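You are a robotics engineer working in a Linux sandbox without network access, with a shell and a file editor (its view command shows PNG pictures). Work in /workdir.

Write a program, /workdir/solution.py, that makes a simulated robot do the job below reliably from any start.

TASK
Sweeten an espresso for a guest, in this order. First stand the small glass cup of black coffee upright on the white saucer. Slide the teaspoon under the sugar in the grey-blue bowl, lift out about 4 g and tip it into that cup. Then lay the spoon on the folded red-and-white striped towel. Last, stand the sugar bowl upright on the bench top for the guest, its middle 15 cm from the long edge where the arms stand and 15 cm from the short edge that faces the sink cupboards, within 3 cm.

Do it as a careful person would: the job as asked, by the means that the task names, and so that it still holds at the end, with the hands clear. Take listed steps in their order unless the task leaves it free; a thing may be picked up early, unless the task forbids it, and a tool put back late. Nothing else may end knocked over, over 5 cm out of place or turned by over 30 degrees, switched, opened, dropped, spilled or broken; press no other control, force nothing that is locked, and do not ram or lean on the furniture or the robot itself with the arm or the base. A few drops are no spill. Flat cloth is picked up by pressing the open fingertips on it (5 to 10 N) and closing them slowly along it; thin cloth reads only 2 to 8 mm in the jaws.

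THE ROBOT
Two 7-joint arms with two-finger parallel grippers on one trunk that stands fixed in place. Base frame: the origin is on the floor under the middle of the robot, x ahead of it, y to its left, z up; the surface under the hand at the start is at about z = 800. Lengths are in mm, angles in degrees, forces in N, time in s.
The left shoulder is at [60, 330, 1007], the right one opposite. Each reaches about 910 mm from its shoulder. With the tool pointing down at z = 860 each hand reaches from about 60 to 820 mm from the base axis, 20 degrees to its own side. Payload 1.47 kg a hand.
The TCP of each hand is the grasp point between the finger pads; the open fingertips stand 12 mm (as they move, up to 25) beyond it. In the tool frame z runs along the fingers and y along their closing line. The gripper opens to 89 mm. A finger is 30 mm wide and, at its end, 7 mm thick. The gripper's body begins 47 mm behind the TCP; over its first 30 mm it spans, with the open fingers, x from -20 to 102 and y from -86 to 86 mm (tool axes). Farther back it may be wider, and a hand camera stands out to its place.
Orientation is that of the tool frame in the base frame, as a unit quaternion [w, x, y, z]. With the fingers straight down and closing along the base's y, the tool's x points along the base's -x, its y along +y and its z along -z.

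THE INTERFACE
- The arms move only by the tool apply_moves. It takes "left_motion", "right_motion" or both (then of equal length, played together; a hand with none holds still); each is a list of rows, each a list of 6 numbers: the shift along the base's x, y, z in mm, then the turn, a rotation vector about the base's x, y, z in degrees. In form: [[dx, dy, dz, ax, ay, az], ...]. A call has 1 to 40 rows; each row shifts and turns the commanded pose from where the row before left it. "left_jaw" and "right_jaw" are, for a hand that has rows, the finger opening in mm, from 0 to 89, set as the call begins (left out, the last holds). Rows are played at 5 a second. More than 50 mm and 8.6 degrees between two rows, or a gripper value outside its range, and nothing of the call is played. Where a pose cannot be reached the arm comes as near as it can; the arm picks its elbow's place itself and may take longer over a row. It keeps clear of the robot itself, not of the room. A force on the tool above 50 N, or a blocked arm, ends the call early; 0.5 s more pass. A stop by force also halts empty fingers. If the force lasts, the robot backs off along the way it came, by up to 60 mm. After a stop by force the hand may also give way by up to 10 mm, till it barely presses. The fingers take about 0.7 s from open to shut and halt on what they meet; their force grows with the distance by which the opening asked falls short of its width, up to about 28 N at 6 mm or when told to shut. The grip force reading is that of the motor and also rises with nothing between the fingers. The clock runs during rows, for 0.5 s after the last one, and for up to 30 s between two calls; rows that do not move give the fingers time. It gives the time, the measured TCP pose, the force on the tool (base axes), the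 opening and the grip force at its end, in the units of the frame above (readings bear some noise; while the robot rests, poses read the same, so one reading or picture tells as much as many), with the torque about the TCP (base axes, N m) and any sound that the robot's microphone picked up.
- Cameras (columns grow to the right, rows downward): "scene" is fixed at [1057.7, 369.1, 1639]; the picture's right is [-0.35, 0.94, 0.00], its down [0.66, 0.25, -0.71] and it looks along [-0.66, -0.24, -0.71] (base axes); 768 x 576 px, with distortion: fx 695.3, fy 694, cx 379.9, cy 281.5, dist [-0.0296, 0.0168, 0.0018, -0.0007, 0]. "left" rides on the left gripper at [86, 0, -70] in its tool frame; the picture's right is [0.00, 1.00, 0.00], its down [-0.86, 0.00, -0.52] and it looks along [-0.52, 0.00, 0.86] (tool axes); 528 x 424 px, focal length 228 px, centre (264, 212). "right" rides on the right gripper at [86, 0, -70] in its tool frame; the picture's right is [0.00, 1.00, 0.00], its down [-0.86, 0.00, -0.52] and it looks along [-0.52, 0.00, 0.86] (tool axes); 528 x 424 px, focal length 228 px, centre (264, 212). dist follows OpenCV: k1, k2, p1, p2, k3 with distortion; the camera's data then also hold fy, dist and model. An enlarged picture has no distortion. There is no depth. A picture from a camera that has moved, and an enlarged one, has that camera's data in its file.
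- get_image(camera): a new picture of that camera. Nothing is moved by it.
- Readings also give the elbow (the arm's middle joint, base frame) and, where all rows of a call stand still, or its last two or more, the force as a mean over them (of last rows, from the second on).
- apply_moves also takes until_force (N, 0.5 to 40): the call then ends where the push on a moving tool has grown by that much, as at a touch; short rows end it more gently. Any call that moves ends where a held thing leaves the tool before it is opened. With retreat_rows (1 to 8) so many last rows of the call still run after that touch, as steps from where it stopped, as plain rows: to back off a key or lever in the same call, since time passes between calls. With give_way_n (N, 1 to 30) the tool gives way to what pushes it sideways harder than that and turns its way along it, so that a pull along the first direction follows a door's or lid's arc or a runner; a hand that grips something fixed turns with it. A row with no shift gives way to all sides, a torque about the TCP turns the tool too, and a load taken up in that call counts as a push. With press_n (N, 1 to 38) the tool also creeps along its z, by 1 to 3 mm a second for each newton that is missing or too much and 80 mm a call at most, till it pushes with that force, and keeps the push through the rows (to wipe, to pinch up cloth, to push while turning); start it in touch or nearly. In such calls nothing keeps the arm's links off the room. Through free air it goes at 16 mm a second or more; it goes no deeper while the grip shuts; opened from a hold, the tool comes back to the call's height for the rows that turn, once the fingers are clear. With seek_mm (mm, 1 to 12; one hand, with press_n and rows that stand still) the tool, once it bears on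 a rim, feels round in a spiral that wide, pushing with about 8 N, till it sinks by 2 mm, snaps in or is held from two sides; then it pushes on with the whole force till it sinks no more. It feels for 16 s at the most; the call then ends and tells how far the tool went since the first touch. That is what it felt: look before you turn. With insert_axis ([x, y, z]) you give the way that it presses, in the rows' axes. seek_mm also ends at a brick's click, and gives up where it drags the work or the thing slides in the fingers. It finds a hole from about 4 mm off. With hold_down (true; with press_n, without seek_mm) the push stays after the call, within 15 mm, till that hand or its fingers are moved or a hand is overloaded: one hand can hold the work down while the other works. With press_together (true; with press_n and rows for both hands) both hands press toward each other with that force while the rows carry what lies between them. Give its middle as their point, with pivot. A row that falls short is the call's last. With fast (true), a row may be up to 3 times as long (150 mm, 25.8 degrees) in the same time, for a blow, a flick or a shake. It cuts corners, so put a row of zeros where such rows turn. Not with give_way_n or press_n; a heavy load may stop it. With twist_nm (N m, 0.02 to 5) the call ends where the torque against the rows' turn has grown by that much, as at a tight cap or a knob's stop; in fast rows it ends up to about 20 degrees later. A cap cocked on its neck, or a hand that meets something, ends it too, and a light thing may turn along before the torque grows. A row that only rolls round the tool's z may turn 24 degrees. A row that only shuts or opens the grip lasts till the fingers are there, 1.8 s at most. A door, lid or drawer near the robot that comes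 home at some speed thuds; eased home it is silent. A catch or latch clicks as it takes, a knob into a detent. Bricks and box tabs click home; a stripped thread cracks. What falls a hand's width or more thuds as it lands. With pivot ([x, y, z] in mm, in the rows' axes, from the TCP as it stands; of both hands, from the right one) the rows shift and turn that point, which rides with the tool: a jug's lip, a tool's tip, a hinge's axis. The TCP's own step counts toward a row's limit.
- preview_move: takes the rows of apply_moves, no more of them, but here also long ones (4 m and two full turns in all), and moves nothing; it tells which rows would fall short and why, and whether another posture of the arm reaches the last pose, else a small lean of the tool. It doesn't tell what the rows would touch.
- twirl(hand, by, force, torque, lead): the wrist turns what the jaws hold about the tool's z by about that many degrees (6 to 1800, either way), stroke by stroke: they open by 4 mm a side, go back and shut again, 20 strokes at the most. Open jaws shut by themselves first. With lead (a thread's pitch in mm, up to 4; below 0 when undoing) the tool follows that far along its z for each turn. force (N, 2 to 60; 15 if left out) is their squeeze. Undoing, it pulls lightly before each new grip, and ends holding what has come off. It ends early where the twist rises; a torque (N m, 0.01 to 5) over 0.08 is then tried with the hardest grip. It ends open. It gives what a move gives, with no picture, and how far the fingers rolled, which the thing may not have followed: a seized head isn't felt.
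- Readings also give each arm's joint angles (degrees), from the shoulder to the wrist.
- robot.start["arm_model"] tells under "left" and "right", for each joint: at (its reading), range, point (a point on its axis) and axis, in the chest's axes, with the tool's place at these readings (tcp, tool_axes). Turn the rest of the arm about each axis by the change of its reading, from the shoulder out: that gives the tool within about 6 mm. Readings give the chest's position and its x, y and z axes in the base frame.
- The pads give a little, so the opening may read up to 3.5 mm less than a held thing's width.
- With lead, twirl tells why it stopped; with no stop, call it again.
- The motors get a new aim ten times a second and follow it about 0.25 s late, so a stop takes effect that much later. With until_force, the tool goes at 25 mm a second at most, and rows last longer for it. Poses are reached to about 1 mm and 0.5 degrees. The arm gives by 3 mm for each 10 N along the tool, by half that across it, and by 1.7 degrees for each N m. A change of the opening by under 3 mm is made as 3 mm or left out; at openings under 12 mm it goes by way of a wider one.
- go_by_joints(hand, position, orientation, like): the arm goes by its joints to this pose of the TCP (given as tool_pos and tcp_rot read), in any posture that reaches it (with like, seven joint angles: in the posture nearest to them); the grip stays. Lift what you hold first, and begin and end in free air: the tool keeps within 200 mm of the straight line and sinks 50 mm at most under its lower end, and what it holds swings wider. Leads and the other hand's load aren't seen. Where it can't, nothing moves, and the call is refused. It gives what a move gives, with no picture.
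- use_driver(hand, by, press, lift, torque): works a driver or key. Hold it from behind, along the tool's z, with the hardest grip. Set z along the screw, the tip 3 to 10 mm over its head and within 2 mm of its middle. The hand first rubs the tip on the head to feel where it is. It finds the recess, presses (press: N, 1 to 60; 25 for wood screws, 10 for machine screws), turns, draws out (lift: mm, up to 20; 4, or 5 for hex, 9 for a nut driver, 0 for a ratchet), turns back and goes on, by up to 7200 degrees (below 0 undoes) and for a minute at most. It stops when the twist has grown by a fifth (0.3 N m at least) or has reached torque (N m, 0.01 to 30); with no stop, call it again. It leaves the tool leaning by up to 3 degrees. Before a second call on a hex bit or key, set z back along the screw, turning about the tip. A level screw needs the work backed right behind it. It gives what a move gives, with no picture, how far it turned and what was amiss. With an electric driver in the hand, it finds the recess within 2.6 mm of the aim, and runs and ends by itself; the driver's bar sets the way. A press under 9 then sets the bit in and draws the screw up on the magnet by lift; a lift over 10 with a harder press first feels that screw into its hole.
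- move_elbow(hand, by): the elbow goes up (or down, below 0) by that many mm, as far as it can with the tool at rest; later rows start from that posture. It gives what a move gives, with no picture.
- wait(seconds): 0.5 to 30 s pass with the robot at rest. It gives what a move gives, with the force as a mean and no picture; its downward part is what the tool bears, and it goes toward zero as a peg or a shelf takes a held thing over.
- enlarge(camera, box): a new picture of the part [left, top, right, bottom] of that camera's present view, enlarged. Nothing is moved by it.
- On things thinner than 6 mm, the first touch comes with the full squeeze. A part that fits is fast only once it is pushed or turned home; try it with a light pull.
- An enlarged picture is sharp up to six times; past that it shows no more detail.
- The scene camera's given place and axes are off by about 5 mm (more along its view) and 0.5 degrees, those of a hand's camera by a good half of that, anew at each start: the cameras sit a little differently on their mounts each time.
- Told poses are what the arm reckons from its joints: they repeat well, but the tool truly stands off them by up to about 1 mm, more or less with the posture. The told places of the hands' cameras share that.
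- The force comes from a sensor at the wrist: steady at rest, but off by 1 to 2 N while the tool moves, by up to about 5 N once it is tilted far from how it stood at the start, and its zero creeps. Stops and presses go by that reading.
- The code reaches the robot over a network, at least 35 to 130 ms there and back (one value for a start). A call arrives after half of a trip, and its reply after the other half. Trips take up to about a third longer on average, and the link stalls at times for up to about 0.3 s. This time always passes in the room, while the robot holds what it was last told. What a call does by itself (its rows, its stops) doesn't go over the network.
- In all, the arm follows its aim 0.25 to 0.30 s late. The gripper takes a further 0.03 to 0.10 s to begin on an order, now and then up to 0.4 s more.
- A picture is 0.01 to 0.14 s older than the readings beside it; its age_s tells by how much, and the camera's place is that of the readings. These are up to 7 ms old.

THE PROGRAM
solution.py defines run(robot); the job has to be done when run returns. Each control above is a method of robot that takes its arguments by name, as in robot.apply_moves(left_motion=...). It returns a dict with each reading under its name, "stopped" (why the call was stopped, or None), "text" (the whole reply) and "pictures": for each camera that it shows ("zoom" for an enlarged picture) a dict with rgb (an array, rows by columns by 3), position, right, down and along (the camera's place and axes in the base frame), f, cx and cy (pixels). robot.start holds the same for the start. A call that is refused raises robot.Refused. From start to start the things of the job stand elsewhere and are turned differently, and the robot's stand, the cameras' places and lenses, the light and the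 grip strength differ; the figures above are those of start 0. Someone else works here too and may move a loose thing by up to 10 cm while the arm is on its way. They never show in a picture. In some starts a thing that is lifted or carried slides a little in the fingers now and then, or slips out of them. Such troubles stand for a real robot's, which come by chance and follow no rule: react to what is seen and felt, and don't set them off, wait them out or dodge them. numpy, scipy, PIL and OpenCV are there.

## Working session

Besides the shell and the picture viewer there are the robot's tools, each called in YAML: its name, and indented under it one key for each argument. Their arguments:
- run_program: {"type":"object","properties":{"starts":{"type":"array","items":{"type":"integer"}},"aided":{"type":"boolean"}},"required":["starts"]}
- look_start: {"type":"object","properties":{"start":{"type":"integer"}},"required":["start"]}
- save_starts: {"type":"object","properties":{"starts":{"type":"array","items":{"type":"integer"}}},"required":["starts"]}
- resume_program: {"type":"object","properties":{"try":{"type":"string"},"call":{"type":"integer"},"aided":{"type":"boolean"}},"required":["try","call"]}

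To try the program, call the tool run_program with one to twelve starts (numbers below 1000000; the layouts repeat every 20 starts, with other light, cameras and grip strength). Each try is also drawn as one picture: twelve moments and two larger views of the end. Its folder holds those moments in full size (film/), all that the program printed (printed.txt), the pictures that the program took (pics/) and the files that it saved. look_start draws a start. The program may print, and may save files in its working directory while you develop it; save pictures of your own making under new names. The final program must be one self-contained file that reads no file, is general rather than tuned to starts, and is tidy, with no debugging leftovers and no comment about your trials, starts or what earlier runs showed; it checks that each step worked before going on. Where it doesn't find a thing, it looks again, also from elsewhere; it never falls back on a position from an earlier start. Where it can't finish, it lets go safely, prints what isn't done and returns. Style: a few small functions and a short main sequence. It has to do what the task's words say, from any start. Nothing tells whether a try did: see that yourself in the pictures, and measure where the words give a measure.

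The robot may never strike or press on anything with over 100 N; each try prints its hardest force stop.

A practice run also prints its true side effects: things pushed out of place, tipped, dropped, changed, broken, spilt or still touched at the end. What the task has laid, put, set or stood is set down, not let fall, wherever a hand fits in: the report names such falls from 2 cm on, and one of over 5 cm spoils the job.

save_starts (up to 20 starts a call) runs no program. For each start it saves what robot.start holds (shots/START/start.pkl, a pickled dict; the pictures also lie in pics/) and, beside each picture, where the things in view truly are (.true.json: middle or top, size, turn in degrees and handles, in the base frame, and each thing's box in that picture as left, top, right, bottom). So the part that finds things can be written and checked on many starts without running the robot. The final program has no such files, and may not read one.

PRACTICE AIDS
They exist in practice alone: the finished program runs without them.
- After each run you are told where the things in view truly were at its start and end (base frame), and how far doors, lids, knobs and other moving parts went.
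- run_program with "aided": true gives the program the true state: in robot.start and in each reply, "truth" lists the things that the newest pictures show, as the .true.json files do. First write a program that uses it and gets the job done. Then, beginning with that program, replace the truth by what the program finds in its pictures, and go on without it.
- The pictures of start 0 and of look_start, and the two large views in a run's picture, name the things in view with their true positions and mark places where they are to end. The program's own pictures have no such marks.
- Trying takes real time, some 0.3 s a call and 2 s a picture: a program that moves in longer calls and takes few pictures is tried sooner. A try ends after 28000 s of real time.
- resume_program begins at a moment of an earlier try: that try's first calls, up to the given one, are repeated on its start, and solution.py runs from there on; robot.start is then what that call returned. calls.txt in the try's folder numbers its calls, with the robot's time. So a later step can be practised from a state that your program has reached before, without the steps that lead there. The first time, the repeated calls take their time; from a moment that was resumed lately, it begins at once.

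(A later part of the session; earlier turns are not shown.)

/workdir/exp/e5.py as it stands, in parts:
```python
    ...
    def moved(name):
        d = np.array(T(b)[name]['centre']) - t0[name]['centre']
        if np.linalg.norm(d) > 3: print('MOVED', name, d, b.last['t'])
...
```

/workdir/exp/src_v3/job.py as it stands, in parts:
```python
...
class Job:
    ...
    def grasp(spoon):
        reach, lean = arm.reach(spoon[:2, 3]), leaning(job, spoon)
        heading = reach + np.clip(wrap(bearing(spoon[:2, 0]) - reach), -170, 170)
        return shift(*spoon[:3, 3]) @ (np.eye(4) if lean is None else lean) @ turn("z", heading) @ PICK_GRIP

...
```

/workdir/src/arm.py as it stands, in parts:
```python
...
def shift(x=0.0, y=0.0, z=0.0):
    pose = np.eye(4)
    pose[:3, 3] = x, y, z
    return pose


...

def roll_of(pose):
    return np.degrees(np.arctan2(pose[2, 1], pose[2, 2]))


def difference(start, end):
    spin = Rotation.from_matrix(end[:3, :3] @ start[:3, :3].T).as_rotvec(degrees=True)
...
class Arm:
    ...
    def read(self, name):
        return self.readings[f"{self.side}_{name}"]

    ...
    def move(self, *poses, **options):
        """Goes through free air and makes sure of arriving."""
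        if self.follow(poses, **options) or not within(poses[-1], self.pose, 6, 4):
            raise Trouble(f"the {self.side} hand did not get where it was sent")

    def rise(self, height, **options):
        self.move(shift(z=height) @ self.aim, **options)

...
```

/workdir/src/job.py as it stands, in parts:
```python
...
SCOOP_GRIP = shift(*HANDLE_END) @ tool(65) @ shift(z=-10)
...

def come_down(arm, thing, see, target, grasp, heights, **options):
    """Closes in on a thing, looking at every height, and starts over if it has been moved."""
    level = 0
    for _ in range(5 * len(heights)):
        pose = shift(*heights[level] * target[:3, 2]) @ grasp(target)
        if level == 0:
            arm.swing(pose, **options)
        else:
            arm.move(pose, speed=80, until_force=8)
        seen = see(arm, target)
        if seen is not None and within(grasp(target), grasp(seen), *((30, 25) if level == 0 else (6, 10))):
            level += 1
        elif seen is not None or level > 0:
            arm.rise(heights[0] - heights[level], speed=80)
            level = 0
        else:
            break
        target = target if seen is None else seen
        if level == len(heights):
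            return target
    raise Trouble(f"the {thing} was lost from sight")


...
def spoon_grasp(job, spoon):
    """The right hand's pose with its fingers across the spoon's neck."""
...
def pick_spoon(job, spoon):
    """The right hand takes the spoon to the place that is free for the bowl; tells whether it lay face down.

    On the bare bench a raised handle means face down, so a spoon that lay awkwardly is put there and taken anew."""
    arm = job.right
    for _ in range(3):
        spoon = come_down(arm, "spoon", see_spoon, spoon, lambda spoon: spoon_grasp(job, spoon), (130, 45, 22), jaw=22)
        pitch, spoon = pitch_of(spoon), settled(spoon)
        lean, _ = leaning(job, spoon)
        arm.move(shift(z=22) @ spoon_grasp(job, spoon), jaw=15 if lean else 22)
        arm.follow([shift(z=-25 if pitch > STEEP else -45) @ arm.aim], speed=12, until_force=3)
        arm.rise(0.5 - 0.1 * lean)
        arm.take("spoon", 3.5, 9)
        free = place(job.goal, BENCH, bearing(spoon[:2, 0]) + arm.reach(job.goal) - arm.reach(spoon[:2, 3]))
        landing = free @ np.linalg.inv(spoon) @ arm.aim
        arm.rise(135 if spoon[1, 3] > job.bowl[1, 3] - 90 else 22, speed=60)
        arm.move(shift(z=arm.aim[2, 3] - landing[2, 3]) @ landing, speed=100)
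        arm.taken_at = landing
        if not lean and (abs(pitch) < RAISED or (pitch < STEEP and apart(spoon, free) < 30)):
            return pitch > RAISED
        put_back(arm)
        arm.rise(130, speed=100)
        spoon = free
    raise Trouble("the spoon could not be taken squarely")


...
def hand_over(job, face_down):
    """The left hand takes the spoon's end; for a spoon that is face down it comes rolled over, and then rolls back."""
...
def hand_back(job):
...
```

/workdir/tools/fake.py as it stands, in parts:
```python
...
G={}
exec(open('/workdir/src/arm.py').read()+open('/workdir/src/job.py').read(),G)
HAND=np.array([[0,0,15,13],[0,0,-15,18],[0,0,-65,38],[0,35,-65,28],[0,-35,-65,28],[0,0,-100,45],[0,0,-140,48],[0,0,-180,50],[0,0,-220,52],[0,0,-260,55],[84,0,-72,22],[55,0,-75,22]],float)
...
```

```bash
cd /workdir && cat src/debug.py tools/sum.py tools/show.py; diff exp/src_v4/job.py src/job.py | head -150
```

```text
import pickle as _pk
np.set_printoptions(precision=1, suppress=True, linewidth=200)
_f = open('log.txt', 'w')
def log(*a): print(*a, file=_f, flush=True)
ALL = {}
def T(rd):
    t = rd.get('truth')
    if t is not None:
        t = t['things'] if isinstance(t, dict) else t
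        ALL.update({x['name']: x for x in t})
    return ALL
_play = Arm.play
def _logged(a, rows, jaw=None, **o):
    s = _play(a, rows, jaw, **o); p = a.pose
    log('  ', a.readings['t'], a.side[0], p[:3, 3].round(0), 'h', round(heading_of(p)), 'F', a.read('force'), 'w', a.read('width'), np.round(a.read('joint angles')).astype(int), 'ez', round(a.read('elbow')[2]), s and s[:80] or '')
    return s
Arm.play = _logged
_gbj = Arm.go_by_joints
def _g(a, *x, **o): log('BY JOINTS from', np.round(a.read('joint angles')).astype(int)); _gbj(a, *x, **o)
Arm.go_by_joints = _g
_n = [0]; _tag = ['x']
def record(arm, tag, picture, **extra):
    p = dict(picture); p['rgb'] = cv2.imencode('.png', p['rgb'])[1]
    _n[0] += 1; log('   rec', _n[0], tag)
    _pk.dump(dict(tag=tag, side=arm.side, picture=p, pose=arm.pose, width=arm.read('width'), holding=arm.load, truth=dict(ALL), t=arm.readings['t'], calibrated=True, **extra), open(f'rec{_n[0]:03d}_{tag}.pkl', 'wb'))
class _Spy:
    def __init__(s, r): s._r = r
    def __getattr__(s, k):
        v = getattr(s._r, k)
        if k not in ('get_image', 'enlarge'): return v
        def f(**o):
            r = v(**o); T(r); return r
        return f
_init = Arm.__init__
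def _i(a, robot, *x): T(robot.start); _init(a, _Spy(robot), *x)
Arm.__init__ = _i
_pic, _close = Arm.picture, Arm.close_up
def _p(a):
    p = _pic(a); record(a, _tag[0], p, args=_tag[1:]); return p
def _c(a, *x):
    p = _close(a, *x); record(a, _tag[0] + 'Z', p, args=_tag[1:]); return p
Arm.picture, Arm.close_up = _p, _c
def _true(k):
    t = ALL.get({'cup': 'small glass cup', 'bowl': 'sugar bowl', 'spoon': 'teaspoon', 'towel': 'folded tea towel', 'corner': 'sugar box'}.get(k, k))
    if t: return np.array(t['centre'][:2]) - (13 * unit(t['yaw']) if k == 'cup' else (120, 380) if k == 'corner' else 0)
def _wrap(k):
    f = globals()['see_' + k]
    def g(arm, *x):
        _tag[:] = [k, *x]; r = f(arm, *x)
        if k in ('held_spoon', 'heap'):
            if r[0] is None: log('SEE', k, None)
            else:
                d = SCOOP_GRIP @ np.linalg.inv(arm.pose) @ r[0] if k != 'heap' else np.linalg.inv(x[0]) @ r[0]
                log('SEE', k, apply(d, HANDLE_END if k != 'heap' else SCOOP_MIDDLE) - (HANDLE_END if k != 'heap' else SCOOP_MIDDLE), Rotation.from_matrix(d[:3, :3]).as_euler('ZYX', degrees=True), round(float(r[1]), 2),
                    apply(np.linalg.inv(r[0]), ALL['teaspoon']['centre']) - (0, 0, 6) if ALL else '')
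        elif k == 'fingers' or r is None: log('SEE', k, r)
        elif k == 'held_cup': log('SEE', k, r[:3, 3] - x[0][:3, 3])
        else: log('SEE', k, r[:3, 3], round(bearing(r[:2, 0])), 'err', r[:2, 3] - _true(k) if _true(k) is not None else '')
        return r
    globals()['see_' + k] = g
for _k in ('fingers', 'corner', 'cup', 'saucer', 'bowl', 'spoon', 'towel', 'held_spoon', 'held_cup', 'heap'): _wrap(_k)
import sys,glob,re,numpy as np
for d in sorted(glob.glob(f'/workdir/runs/{sys.argv[1]}*')):
    L=open(d+'/log.txt').read().split('\n'); J={'l':[],'r':[]}; ev=[]; last={}
    for l in L:
        m=re.match(r'\s+([\d.]+) ([lr]) (\[.*?\]) h .*? w \S+ \[(.*?)\] ez (\d+)',l)
        if m: J[m[2]].append([*map(int,m[4].split()),int(m[5])]); last=m
        if l.startswith('GRAMS'): ev.append(l.split()[1][:4]+'g')
        if l.startswith('TROUBLE'): ev.append(f'[{last[1]}s {last[2]} {last[3]} {l[8:]}]')
    o=''
    for k,v in J.items():
        v=np.array(v); o+=f' {k}: J1 {np.abs(v[:,0]).max()} J7 {np.abs(v[:,6]).max()} J6min {v[:,5].min()} ez {v[:,7].min()}'
    print(d.split('/')[-1],o,' '.join(ev))
exec(open('/workdir/tools/v.py').read())
run=sys.argv[1]; n=int(sys.argv[2]); w=1440//n if n>2 else 528
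ims=[]
for k in sys.argv[3:]:
    rr,k=(k.split(':') if ':' in k else (run,k))
    r=get(glob.glob(f'/workdir/runs/{rr}/rec{int(k):03d}_*.pkl')[0]); ims.append(label(r['picture']['rgb'],r['name'],w/528))
ims+=[ims[0]*0]*(-len(ims)%n)
cv2.imwrite('/workdir/view/a.png',np.vstack([np.hstack(ims[k:k+n]) for k in range(0,len(ims),n)])[...,::-1])
5c5
< CUP_GRIP = shift(-3, 0, 58) @ tool(35)
---
> CUP_GRIP = shift(-3, 0, 50) @ tool(35)
64a65,69
> def short_of(goal, start, distance):
>     """The start, moved level toward the goal till it is no farther from it than this."""
>     return shift(*(goal[:2, 3] - start[:2, 3]) * max(0, 1 - distance / (apart(goal, start) + 1e-9))) @ start
> 
> 
104,109c109,110
< def seat_cup(job):
<     arm = job.left
<     saucer, cup = search(arm, "saucer", see_saucer), search(arm, "cup", see_cup)
<     come_down(arm, "cup", see_cup, cup, lambda cup: cup_grasp(arm, cup), (130, 50, 0), jaw=82)
<     arm.take("cup", 51, 59)
<     arm.rise(44, speed=40)
---
> def carry_cup(arm, cup, saucer):
>     """Takes the cup low over the bench and, if it still hangs clear of the rim, on to just over the saucer's well."""
112,113c113,114
<     def over(saucer):
<         xy = saucer[:2, 3]
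---
>     def over(foot):
>         xy = foot[:2, 3]
116,118c117,135
<     saucer = come_down(arm, "saucer", see_saucer, saucer, over, (38,), speed=80, spin=25)
<     arm.move(shift(z=38) @ over(saucer), speed=40)
<     arm.touch_down(62, force=4)
---
>     beside = over(short_of(saucer, cup, 120))
>     arm.rise(30, speed=40)
>     arm.swing(shift(z=24) @ beside, speed=50, spin=25)
>     arm.taken_at = shift(z=-SAUCER_WELL) @ beside
>     held = see_held_cup(arm, arm.pose @ np.linalg.inv(CUP_GRIP))
>     if held is None or held[2, 3] < BENCH + SAUCER_RIM + 4:
>         raise Trouble("the cup has slid in the left hand")
>     saucer = come_down(arm, "saucer", see_saucer, saucer, over, (24,), speed=50, spin=25)
>     arm.move(shift(z=24) @ over(saucer), speed=40)
>     return saucer
> 
> 
> def seat_cup(job):
>     arm = job.left
>     saucer, cup = search(arm, "saucer", see_saucer), search(arm, "cup", see_cup)
>     cup = come_down(arm, "cup", see_cup, cup, lambda cup: cup_grasp(arm, cup), (138, 58, 0), jaw=82)
>     arm.take("cup", 50, 59)
>     saucer = carry_cup(arm, cup, saucer)
>     arm.touch_down(48, force=4)
120c137
<     arm.rise(110, speed=100)
---
>     arm.rise(118, speed=100)
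134c151
<     """The turn that keeps the hand's body off the bowl or the cup when it takes a spoon lying close to one."""
---
>     """How far, and from which bearing, the hand must lean to keep its body off a bowl or cup close to the spoon."""
137,140c154,157
<         if pitch_of(spoon) <= STEEP and np.hypot(max(ahead - 110, -45 - ahead, 0), max(abs(aside) - 86, 0)) < 55:
<             toward = bearing(vessel[:2, 3] - spoon[:2, 3])
<             return turn("z", toward) @ turn("y", -28) @ turn("z", -toward)
<     return None
---
>         overlap = 55 - np.hypot(max(ahead - 110, -45 - ahead, 0), max(abs(aside) - 86, 0))
>         if overlap > 4 and pitch_of(spoon) <= STEEP:
>             return min(0.7 * overlap, 28), bearing(vessel[:2, 3] - spoon[:2, 3])
>     return 0, 0
146,147c163,166
<     heading, lean = reach + np.clip(wrap(bearing(spoon[:2, 0]) - reach), -170, 170), leaning(job, spoon)
<     return shift(*spoon[:3, 3]) @ (np.eye(4) if lean is None else lean) @ place((0, 0), 0, heading, pitch_of(spoon)) @ PICK_GRIP
---
>     heading = reach + np.clip(wrap(bearing(spoon[:2, 0]) - reach), -170, 170)
>     lean, vessel = leaning(job, spoon)
>     leant = place(spoon[:2, 3], spoon[2, 3], vessel, -lean)
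>     return leant @ place((0, 0), 0, heading - vessel, pitch_of(spoon)) @ PICK_GRIP
158,159c177,178
<         crowded = leaning(job, spoon) is not None
<         arm.move(shift(z=22) @ spoon_grasp(job, spoon), jaw=15 if crowded else 22)
---
>         lean, _ = leaning(job, spoon)
>         arm.move(shift(z=22) @ spoon_grasp(job, spoon), jaw=15 if lean else 22)
161c180
<         arm.rise(0.5)
---
>         arm.rise(0.5 - 0.1 * lean)
168c187
<         if not crowded and (abs(pitch) < RAISED or (pitch < STEEP and apart(spoon, free) < 30)):
---
>         if not lean and (abs(pitch) < RAISED or (pitch < STEEP and apart(spoon, free) < 30)):
323a343,345
>         if abs(roll_of(SCOOP_GRIP @ job.spoon)) > 12:  # cocked between the pads, it could turn over under load
>             hand_back(job)
>             hand_over(job, face_down=False)
341c363
<     right.swing(standing_by(job), jaw=24)
---
>     park(right)
342a365
>     right.swing(standing_by(job), jaw=24)
394,395c417
<     past_box = job.goal + (bowl[:2, 3] - job.goal) * 85 / max(85, apart(bowl, goal))
<     arm.move(pinch(place(past_box, bowl[2, 3] + 25)), shift(z=25) @ pinch(goal), speed=80)
---
>     arm.move(*[shift(z=25) @ pinch(foot) for foot in (short_of(goal, bowl, 85), goal)], speed=80)
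```

```bash
cd /workdir && ls runs | tail -30 && grep -n -i -B14 -A6 "force\b.*50\|above 50\|stopped\|blocked" runs/040_start213/log.txt | head -120; cat runs/040_start213/printed.txt | head -40
```

```text
035_start218
036_start27
037_start300
037_start301
037_start302
037_start303
037_start304
037_start305
037_start306
037_start307
037_start308
037_start309
037_start310
037_start311
038_start206
038_start213
038_start215
038_start307
038_start309
038_start310
039_start213
039_start215
039_start305
039_start309
040_start213
040_start215
040_start305
040_start309
040_start313
040_start315
38-   fit 0.82 of 0.3 [0.6 0.1 0.  0.  0.  0. ]
39-   fit 0.1 of 0.3 [  0.    0.    0.  104.9   0.    0. ]
40-SEE cup [734.4 229.2 800. ] 156 err [-0.4 -0.3]
41-   28.3 l [732. 231. 851.] h -30 F [0.4, 0.0, 0.5] w 55.1 [ -4  33  14 105  33  12 -55] ez 1224 
42-   29.7 l [732. 231. 880.] h -30 F [0.1, -0.1, -0.7] w 55.1 [ -3  30  12 104  31  16 -52] ez 1236 
43-   34.3 l [562. 322. 881.] h -39 F [0.2, 0.0, -0.8] w 55.1 [-28   3  26 137  60  25 -95] ez 1297 
44-   rec 11 held_cupZ
45-   fit 0.83 of 0.3 [ 0.9 -0.8  1.6  0.   0.   0. ]
46-SEE held_cup [ 0.2 -1.2  1.6]
47-   37.5 l [456. 380. 881.] h -48 F [0.5, 0.2, -0.7] w 55.1 [ -35  -12   16  150   58   43 -112] ez 1304 
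48-   rec 12 saucerZ
49-   fit 0.57 of 0.38 [ 1.3 -0.5  0.   0.   0.   0. ]
50-SEE saucer [459.5 376.5 800. ] 0 err [ 1.5 -1.5]
51-   38.4 l [458. 379. 880.] h -48 F [0.2, 0.0, -0.7] w 55.1 [ -35  -11   16  150   58   42 -112] ez 1304 
52:   41.8 l [458. 380. 857.] h -48 F [-0.1, 0.4, 0.6] w 55.1 [ -34   -7   16  150   61   39 -116] ez 1304 stopped in row 14 (left hand): the force on the tool changed by as much as was a
53-   43.0 l [458. 380. 857.] h -48 F [0.1, -0.3, 0.6] w 82.5 [ -34   -7   16  150   61   39 -116] ez 1304 
54-   44.8 l [458. 380. 975.] h -48 F [0.2, 0.0, -0.1] w 82.1 [-36 -22  13 144  47  56 -98] ez 1297 
55-   rec 13 cupZ
56-   fit 0.8 of 0.3 [1.1 0.2 0.  0.  0.  0. ]
57-   fit 0.48 of 0.3 [  0.   0.   0. 137.   0.   0.]
58-SEE cup [460.6 376.7 806. ] 137 err [ 0.1 -0.4]
--
138-   rec 33 spoonZ
139-   fit 0.6 of 0.32 [ 2.8 -0.4  0.  -1.4  0.6  0. ]
140-   shades [np.float32(0.95), np.float32(0.56)] pitch 0.6
141-SEE spoon [ 398.6 -154.9  800.5] 172 err [-4.4 -0.9]
142-   109.3 r [ 393. -163.  953.] h 174 F [-0.7, -0.1, 0.2] w 22.0 [  54  -34  -33  152   -6   41 -145] ez 1274 
143-   rec 34 spoonZ
144-   fit 0.6 of 0.32 [-4.8 -0.1  0.   0.1  1.   0. ]
145-   shades [np.float32(0.65), np.float32(0.83)] pitch 1.0
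146-SEE spoon [ 403.4 -155.4  800.8] 172 err [ 0.4 -1.4]
147-   114.0 r [ 399. -164.  869.] h 173 F [-1.2, -0.1, -0.4] w 22.0 [  62  -23  -44  158    0   24 -154] ez 1292 
148-   rec 35 spoonZ
149-   fit 0.51 of 0.32 [ 0.  -0.5  0.   0.5  1.1  0. ]
150-   shades [np.float32(0.71), np.float32(0.9)] pitch 1.1
151-SEE spoon [ 403.5 -154.5  800.9] 173 err [ 0.5 -0.5]
152:   115.9 r [ 399. -164.  862.] h 174 F [-1.4, 0.1, -0.4] w 22.0 [  64  -22  -46  159    2   22 -156] ez 1292 stopped in row 2 (right hand): the force on the tool passed its limit at 50 N (t
153-TROUBLE the right hand did not get where it was sent
154-   116.9 l [ 450.  391. 1048.] h -46 F [0.2, -0.2, 0.7] w 88.9 [ 19 -33 -34 136   7  57 -62] ez 1277 
155-   117.7 l [ 450.  391. 1048.] h -46 F [-0.2, 0.0, 0.6] w 88.9 [ 19 -33 -34 136   7  57 -62] ez 1277 
156-BY JOINTS from [ 19 -33 -34 136   7  57 -62]
157-   119.2 l [ 450.  391. 1048.] h -46 F [0.0, -0.2, 0.3] w 88.9 [ 19 -33 -34 136   8  58 -62] ez 1277 
158-   120.4 r [ 399. -164.  861.] h 174 F [-2.0, -1.4, -0.9] w 33.4 [  64  -22  -46  159    2   22 -156] ez 1292 
--
180-   fit 0.63 of 0.32 [-5.2 -0.4  0.  -1.1  1.4  0. ]
181-   shades [np.float32(0.74), np.float32(0.82)] pitch 1.4
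182-SEE spoon [ 404.2 -155.3  801.1] 172 err [ 1.2 -1.3]
183-   147.3 r [ 399. -164.  869.] h 173 F [-0.8, 0.4, -0.2] w 22.4 [  63  -23  -45  158    0   24 -155] ez 1291 
184-   rec 41 spoonZ
185-   fit 0.54 of 0.32 [ 0.7 -0.6  0.   0.4  1.   0. ]
186-   shades [np.float32(0.71), np.float32(0.89)] pitch 1.0
187-SEE spoon [ 403.7 -154.3  800.8] 173 err [ 0.7 -0.3]
188-   149.5 r [ 400. -163.  845.] h 174 F [-1.0, 0.3, -0.3] w 22.4 [  69  -19  -51  159    5   18 -160] ez 1294 
189-   rec 42 spoonZ
190-   fit 0.64 of 0.32 [-0.1  0.   0.  -0.3  1.1  0. ]
191-   shades [np.float32(0.71), np.float32(0.88)] pitch 1.1
192-SEE spoon [ 403.7 -154.6  800.9] 172 err [ 0.7 -0.6]
193-   151.0 r [ 400. -163.  846.] h 173 F [-0.9, 0.2, -0.2] w 15.6 [  69  -19  -51  160    5   18 -159] ez 1294 
194:   153.3 r [ 400. -164.  830.] h 173 F [-1.4, 0.2, 0.7] w 15.2 [  78  -18  -60  160    5   15 -160] ez 1294 stopped in row 9 (right hand): the force on the tool changed by as much as was a
195-   154.1 r [ 400. -164.  829.] h 173 F [-3.2, -1.3, 6.0] w 15.2 [  78  -18  -61  160    5   15 -160] ez 1294 
196-   155.3 r [ 401. -163.  830.] h 173 F [-1.0, -0.2, 3.3] w 6.1 [  78  -18  -61  160    5   14 -160] ez 1294 
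197-   156.3 r [ 400. -163.  850.] h 173 F [-1.0, 0.2, -0.6] w 3.0 [  70  -21  -53  159    0   19 -156] ez 1292 
198-   158.2 r [ 472. -284.  850.] h 154 F [-1.2, 0.0, -0.7] w 3.0 [  67  -16  -67  153    4   19 -158] ez 1294 
199-   159.0 r [ 472. -284.  854.] h 154 F [-1.2, 0.0, -0.6] w 3.0 [  66  -17  -66  153    3   19 -157] ez 1294 
200-   159.8 r [ 472. -284.  854.] h 154 F [-1.2, 0.0, -0.2] w 3.0 [  66  -16  -66  152    3   20 -157] ez 1294 
201-   160.6 r [ 472. -284.  854.] h 154 F [-1.0, 0.0, -0.4] w 3.0 [  66  -16  -66  152    3   20 -157] ez 1294 
202:   163.8 r [ 472. -283.  832.] h 154 F [-1.0, 0.2, 0.3] w 3.0 [  80  -17  -81  153    2   15 -157] ez 1290 stopped in row 13 (right hand): the force on the tool changed by as much as was 
203-   165.0 r [ 472. -283.  832.] h 154 F [-1.3, 0.0, -0.3] w 18.6 [  80  -17  -81  153    2   15 -157] ez 1290 
204-   167.0 r [ 472. -284.  962.] h 154 F [-1.4, 0.0, -0.3] w 18.6 [  51  -31  -48  144  -11   41 -141] ez 1276 
205-   168.2 r [ 478. -277.  955.] h 152 F [-0.2, -0.3, 0.0] w 22.0 [  56  -12  -46  127  -10   61 -138] ez 1301 
206-   rec 43 spoonZ
207-   fit 0.57 of 0.32 [ 1.1 16.6  0.  17.7  3.1  0. ]
208-   shades [np.float32(0.91), np.float32(0.79)] pitch 3.1
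209-SEE spoon [ 474.7 -277.4  802.6] 170 err [-2.3  0.6]
210-   173.0 r [ 472. -277.  870.] h 170 F [0.1, -0.1, -0.2] w 22.0 [  58   -3  -50  136   -4   46 -160] ez 1301 
211-   rec 44 spoonZ
212-   fit 0.54 of 0.32 [-2.2  2.7  0.   1.6  1.3  0. ]
213-   shades [np.float32(0.84), np.float32(0.92)] pitch 1.3
214-SEE spoon [ 476.7 -279.2  801. ] 172 err [-0.3 -1.2]
215-   175.2 r [ 476. -279.  848.] h 171 F [-0.1, -0.1, 0.0] w 22.0 [  57    2  -50  137    2   42 -166] ez 1299 
216-   rec 45 spoonZ
217-   fit 0.54 of 0.32 [ 0.1 -3.2  0.  -1.9  1.8  0. ]
218-   shades [np.float32(0.92), np.float32(0.9)] pitch 1.8
219-SEE spoon [ 476.8 -277.7  801.5] 170 err [-0.2  0.3]
220-   176.7 r [ 478. -278.  848.] h 170 F [-0.1, -0.2, 0.1] w 22.0 [  57    2  -50  137    3   42 -165] ez 1299 
221:   179.4 r [ 477. -277.  825.] h 170 F [-0.2, 0.0, 0.4] w 22.0 [  56    6  -49  138    8   38 -169] ez 1295 stopped in row 11 (right hand): the force on the tool changed by as much as was 
222-   180.2 r [ 477. -278.  825.] h 170 F [0.0, -0.3, 0.2] w 22.0 [  56    6  -49  138    8   38 -169] ez 1295 
223-   181.4 r [ 477. -278.  826.] h 170 F [-0.3, 0.0, 0.3] w 6.8 [  56    6  -49  138    8   38 -169] ez 1294 
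224-   182.4 r [ 477. -278.  848.] h 170 F [0.0, 0.1, -0.6] w 6.8 [  56    2  -49  137    2   42 -165] ez 1299 
225-   183.2 r [ 478. -276.  848.] h 170 F [-0.1, -0.2, -0.4] w 6.8 [  56    2  -49  137    3   42 -165] ez 1299 
226-   190.2 r [ 478. -277.  848.] h -65 F [-0.2, -0.2, -0.2] w 6.8 [ 65   3 -58 137   4  42  69] ez 1298 
227-   191.6 r [ 484. -288.  861.] h -65 F [-0.3, 0.1, -1.1] w 6.8 [ 46  18 -55 122  40  71  34] ez 1277 
--
265-   rec 48 held_spoonZ
266-   fit 0.6 of 0.25 [-1.8 -0.1  0.   0.  -6.5  1.5]
267-SEE held_spoon [-1.8 -0.1  0. ] [-0.  -6.5  1.5] 0.17 [-4.5 -0.1  4.6]
268-   245.5 l [ 457. -230.  942.] h -65 F [-0.2, -0.3, 0.1] w 8.7 [ 96  34 -50 101  64  30 -55] ez 1230 
269-   249.4 l [ 448.   78. 1045.] h -89 F [0.0, 0.1, 0.3] w 8.4 [ 92 -25 -59 121  -1  59 -56] ez 1284 
270-BY JOINTS from [ 92 -25 -59 121  -1  59 -56]
271-   252.1 l [ 448.   77. 1043.] h -90 F [0.1, -0.1, 0.3] w 8.4 [ 39 -11 -14 120  21  63 -73] ez 1304 
272-   rec 49 bowlZ
273-   fit 0.55 of 0.3 [ 1.5 -0.8  0.   0.   0.   0. ]
274-SEE bowl [449.6 -50.7 854. ] 0 err [-0.4 -1.7]
275-BY JOINTS from [ -5   9 -17 102  21  91  39]
276-   257.5 r [ 356. -221. 1015.] h 180 F [-0.9, 0.0, 0.4] w 88.9 [  45  -44  -17  147  -20   67 -142] ez 1253 
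277-   259.1 r [356. -50. 934.] h -180 F [-1.0, 0.2, 0.4] w 88.9 [  54  -15   -6  140  -14   48 -123] ez 1304 
278-   261.6 l [450.  22. 988.] h -89 F [0.1, -0.1, 0.2] w 8.4 [ 44   7  -4 105  -3  72 -48] ez 1292 
279:   266.4 l [450.  22. 974.] h -89 F [0.0, -0.5, 0.9] w 8.4 [ 44   7  -4 106  -3  70 -48] ez 1291 stopped in row 21 (left hand): the force on the tool changed by as much as was a
280-bottom -51.35100030059016
281-   273.4 l [450.  53. 940.] h -90 F [-0.2, -0.2, 0.0] w 8.4 [  35   -3  -14  134   59   49 -109] ez 1302 
282-   275.4 l [439.  54. 938.] h -87 F [-0.3, -0.1, 0.0] w 8.4 [ 33   0 -15 131  59  60 -99] ez 1300 
283-   rec 50 heapZ
284-   fit 0.4 of 0.3 [-3.4  0.   0.   0.   0.   0. ]
285-   heap area 0.0 65.41589164733887 150.25573425292973
286-SEE heap [-3.4 -0.  -0. ] [0. 0. 0.] 1.0 [-2.2  0.3  1.9]
287-   276.9 l [439.  50. 930.] h -87 F [-0.1, 0.0, -0.1] w 8.4 [  33    1  -15  131   60   60 -100] ez 1299 
288-   rec 51 heapZ
289-   fit 0.46 of 0.3 [ 3.8  0.   0.   0.  -0.8  0. ]
290-   heap area 0.0 72.70360946655273 95.50687896728516
291-SEE heap [ 3.7 -0.   1.4] [ 0.  -0.8  0. ] 1.0 [-6.   0.2  1.4]
The spoon was lost from sight.
The right hand did not get where it was sent.
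No spoonful came near enough to 4 g.
The spoon slipped out of the right hand.
The job is done.
```

```bash
cd /workdir && ls runs/040_start213 | head -20; grep -n -i "50 N" -r runs/040_start213/*.txt | head; grep -n "115\.\|114\.\|116\." runs/040_start213/calls.txt | cut -c1-400; sed -n 100,140p runs/040_start213/log.txt
```

```text
calls.txt
film
film.png
log.txt
pics
printed.txt
rec001_fingers.pkl
rec002_fingers.pkl
rec003_corner.pkl
rec004_saucer.pkl
rec005_saucerZ.pkl
rec006_cup.pkl
rec007_cupZ.pkl
rec008_cupZ.pkl
rec009_cupZ.pkl
rec010_cupZ.pkl
rec011_held_cupZ.pkl
rec012_saucerZ.pkl
rec013_cupZ.pkl
rec014_saucerZ.pkl
runs/040_start213/log.txt:152:   115.9 r [ 399. -164.  862.] h 174 F [-1.4, 0.1, -0.4] w 22.0 [  64  -22  -46  159    2   22 -156] ez 1292 stopped in row 2 (right hand): the force on the tool passed its limit at 50 N (t
71:71 114.0 s apply_moves
72:72 114.1 s enlarge
73:73 115.9 s apply_moves
74:74 116.9 s apply_moves
   76.1 r [ 481. -188.  955.] h 173 F [0.1, 0.1, -0.3] w 22.0 [  82  -10  -64  124   -1   60 -155] ez 1300 
   rec 25 spoonZ
   fit 0.2 of 0.32 [15.4 -8.6  0.  12.8 42.5  0. ]
   rec 26 spoon
   fit 0.14 of 0.01 [ 15.8  30.9   0.  170.    0.    0. ]
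   rec 27 spoonZ
   fit 0.56 of 0.32 [11.7  2.7  0.   3.  -0.7  0. ]
   shades [np.float32(0.64), np.float32(0.46)] pitch -0.7
   fit 0.12 of 0.01 [199.9 146.3   0.  254.1   0.    0. ]
   rec 28 spoonZ
   fit 0.5 of 0.32 [-1.  -7.9  0.   6.1  8.6  0. ]
   shades [np.float32(0.82), np.float32(0.09)] pitch 8.6
   fit 0.11 of 0.01 [235.4 178.4   0.   87.1   0.    0. ]
   rec 29 spoonZ
   fit 0.32 of 0.32 [-7.4 19.1  0.  13.4 -4.9  0. ]
   shades [np.float32(0.72), np.float32(0.12)] pitch -4.9
SEE spoon None
TROUBLE the spoon was lost from sight
   83.8 l [ 450.  391. 1048.] h -46 F [0.1, -0.1, 0.3] w 88.9 [ 19 -33 -34 136   8  58 -62] ez 1277 
   84.6 l [ 450.  391. 1048.] h -46 F [0.3, 0.1, 0.4] w 88.9 [ 19 -33 -34 136   8  58 -62] ez 1277 
BY JOINTS from [ 19 -33 -34 136   8  58 -62]
   86.2 l [ 450.  391. 1048.] h -46 F [0.2, -0.1, 0.2] w 88.9 [ 19 -33 -34 136   7  57 -62] ez 1277 
   87.4 r [ 480. -188.  955.] h 173 F [-0.1, -0.1, -0.2] w 33.8 [  82  -10  -64  124   -1   60 -155] ez 1300 
   88.8 r [ 483. -195. 1006.] h 173 F [-0.3, -0.1, 0.0] w 33.8 [  79  -14  -61  118   -4   68 -152] ez 1298 
   89.5 r [ 483. -196. 1010.] h 173 F [-0.2, 0.1, -0.2] w 33.8 [  79  -14  -60  117   -4   69 -152] ez 1298 
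   94.1 r [ 463. -423. 1048.] h 33 F [-1.7, 0.0, -0.1] w 88.9 [ 25 -36 -40 136  -3  52 -44] ez 1268 
BY JOINTS from [ 25 -36 -40 136  -3  52 -44]
   96.0 r [ 464. -424. 1048.] h 33 F [-1.6, -0.2, -0.1] w 88.9 [ 13 -31 -31 136   8  52 -53] ez 1282 
STEP sweeten
   98.1 r [ 450. -167. 1048.] h 63 F [-1.3, -0.2, -0.4] w 88.9 [ 32 -26 -16 136  17  51 -55] ez 1292 
   rec 30 bowl
   fit 0.62 of 0.15 [-22.2  76.4  54.    0.    0.    0. ]
   rec 31 bowlZ
   fit 0.62 of 0.3 [1.4 0.2 0.  0.  0.  0. ]
SEE bowl [448.4 -50.5 854. ] 0 err [-1.6 -0.5]
   100.6 r [ 448. -326. 1048.] h 59 F [-1.4, 0.0, -0.4] w 88.9 [ 23 -32 -30 136  12  60 -68] ez 1281 
   rec 32 spoon
   fit 0.19 of 0.01 [-68.1 134.2   0.  173.6   0.    0. ]
   rec 33 spoonZ
   fit 0.6 of 0.32 [ 2.8 -0.4  0.  -1.4  0.6  0. ]
   shades [np.float32(0.95), np.float32(0.56)] pitch 0.6
```

```bash
cd /workdir && mkdir -p exp/src_v5 && cp src/*.py exp/src_v5/ && python - <<'E'
import re
p='src/job.py'; s=open(p).read()
old='''        if abs(roll_of(SCOOP_GRIP @ job.spoon)) > 12:  # cocked between the pads, it could turn over under load
            hand_back(job)
            hand_over(job, face_down=False)
'''
assert old in s; s=s.replace(old,'')
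old='''def come_down(arm, thing, see, target, grasp, heights, **options):
    """Closes in on a thing, looking at every height, and starts over if it has been moved."""
    level = 0
    for _ in range(5 * len(heights)):
        pose = shift(*heights[level] * target[:3, 2]) @ grasp(target)
'''
new='''def come_down(arm, thing, see, target, grasp, heights, along_fingers=False, **options):
    """Closes in on a thing, looking at every height, and starts over if it has been moved."""
    level = 0
    for _ in range(5 * len(heights)):
        away = -grasp(target)[:3, 2] if along_fingers else np.array([0, 0, 1])
        pose = shift(*heights[level] * away) @ grasp(target)
'''
assert old in s; s=s.replace(old,new)
old='''            arm.rise(heights[0] - heights[level], speed=80)
'''
new='''            arm.move(shift(*(heights[0] - heights[level]) * away) @ arm.aim, speed=80)
'''
assert old in s; s=s.replace(old,new)
old='''        spoon = come_down(arm, "spoon", see_spoon, spoon, lambda spoon: spoon_grasp(job, spoon), (130, 45, 22), jaw=22)
'''
new='''        spoon = come_down(arm, "spoon", see_spoon, spoon, lambda spoon: spoon_grasp(job, spoon), (130, 45, 22),
                          along_fingers=True, jaw=22)
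'''
assert old in s; s=s.replace(old,new)
open(p,'w').write(s)
p='src/arm.py'; s=open(p).read()
old='''def roll_of(pose):
    return np.degrees(np.arctan2(pose[2, 1], pose[2, 2]))


'''
assert old in s; s=s.replace(old,'')
open(p,'w').write(s)
E
grep -n roll_of src/*.py; cat src/x.py; tools/mk.sh arm fit see debug job
```

```text
def flip(job):
    job.cup = place((450, 300), 806); job.bowl = search(job.right, "sugar bowl", see_bowl)
    down = pick_spoon(job, search(job.right, "spoon", see_spoon)); log('FACE DOWN', down)
    hand_over(job, True)
    bring_back(job); put_back(job.left); withdraw(job, job.left); withdraw(job, job.right)


STEPS[1:] = [(flip, 3, 'flip'), (lay_spoon, 4, 'lay')]
```

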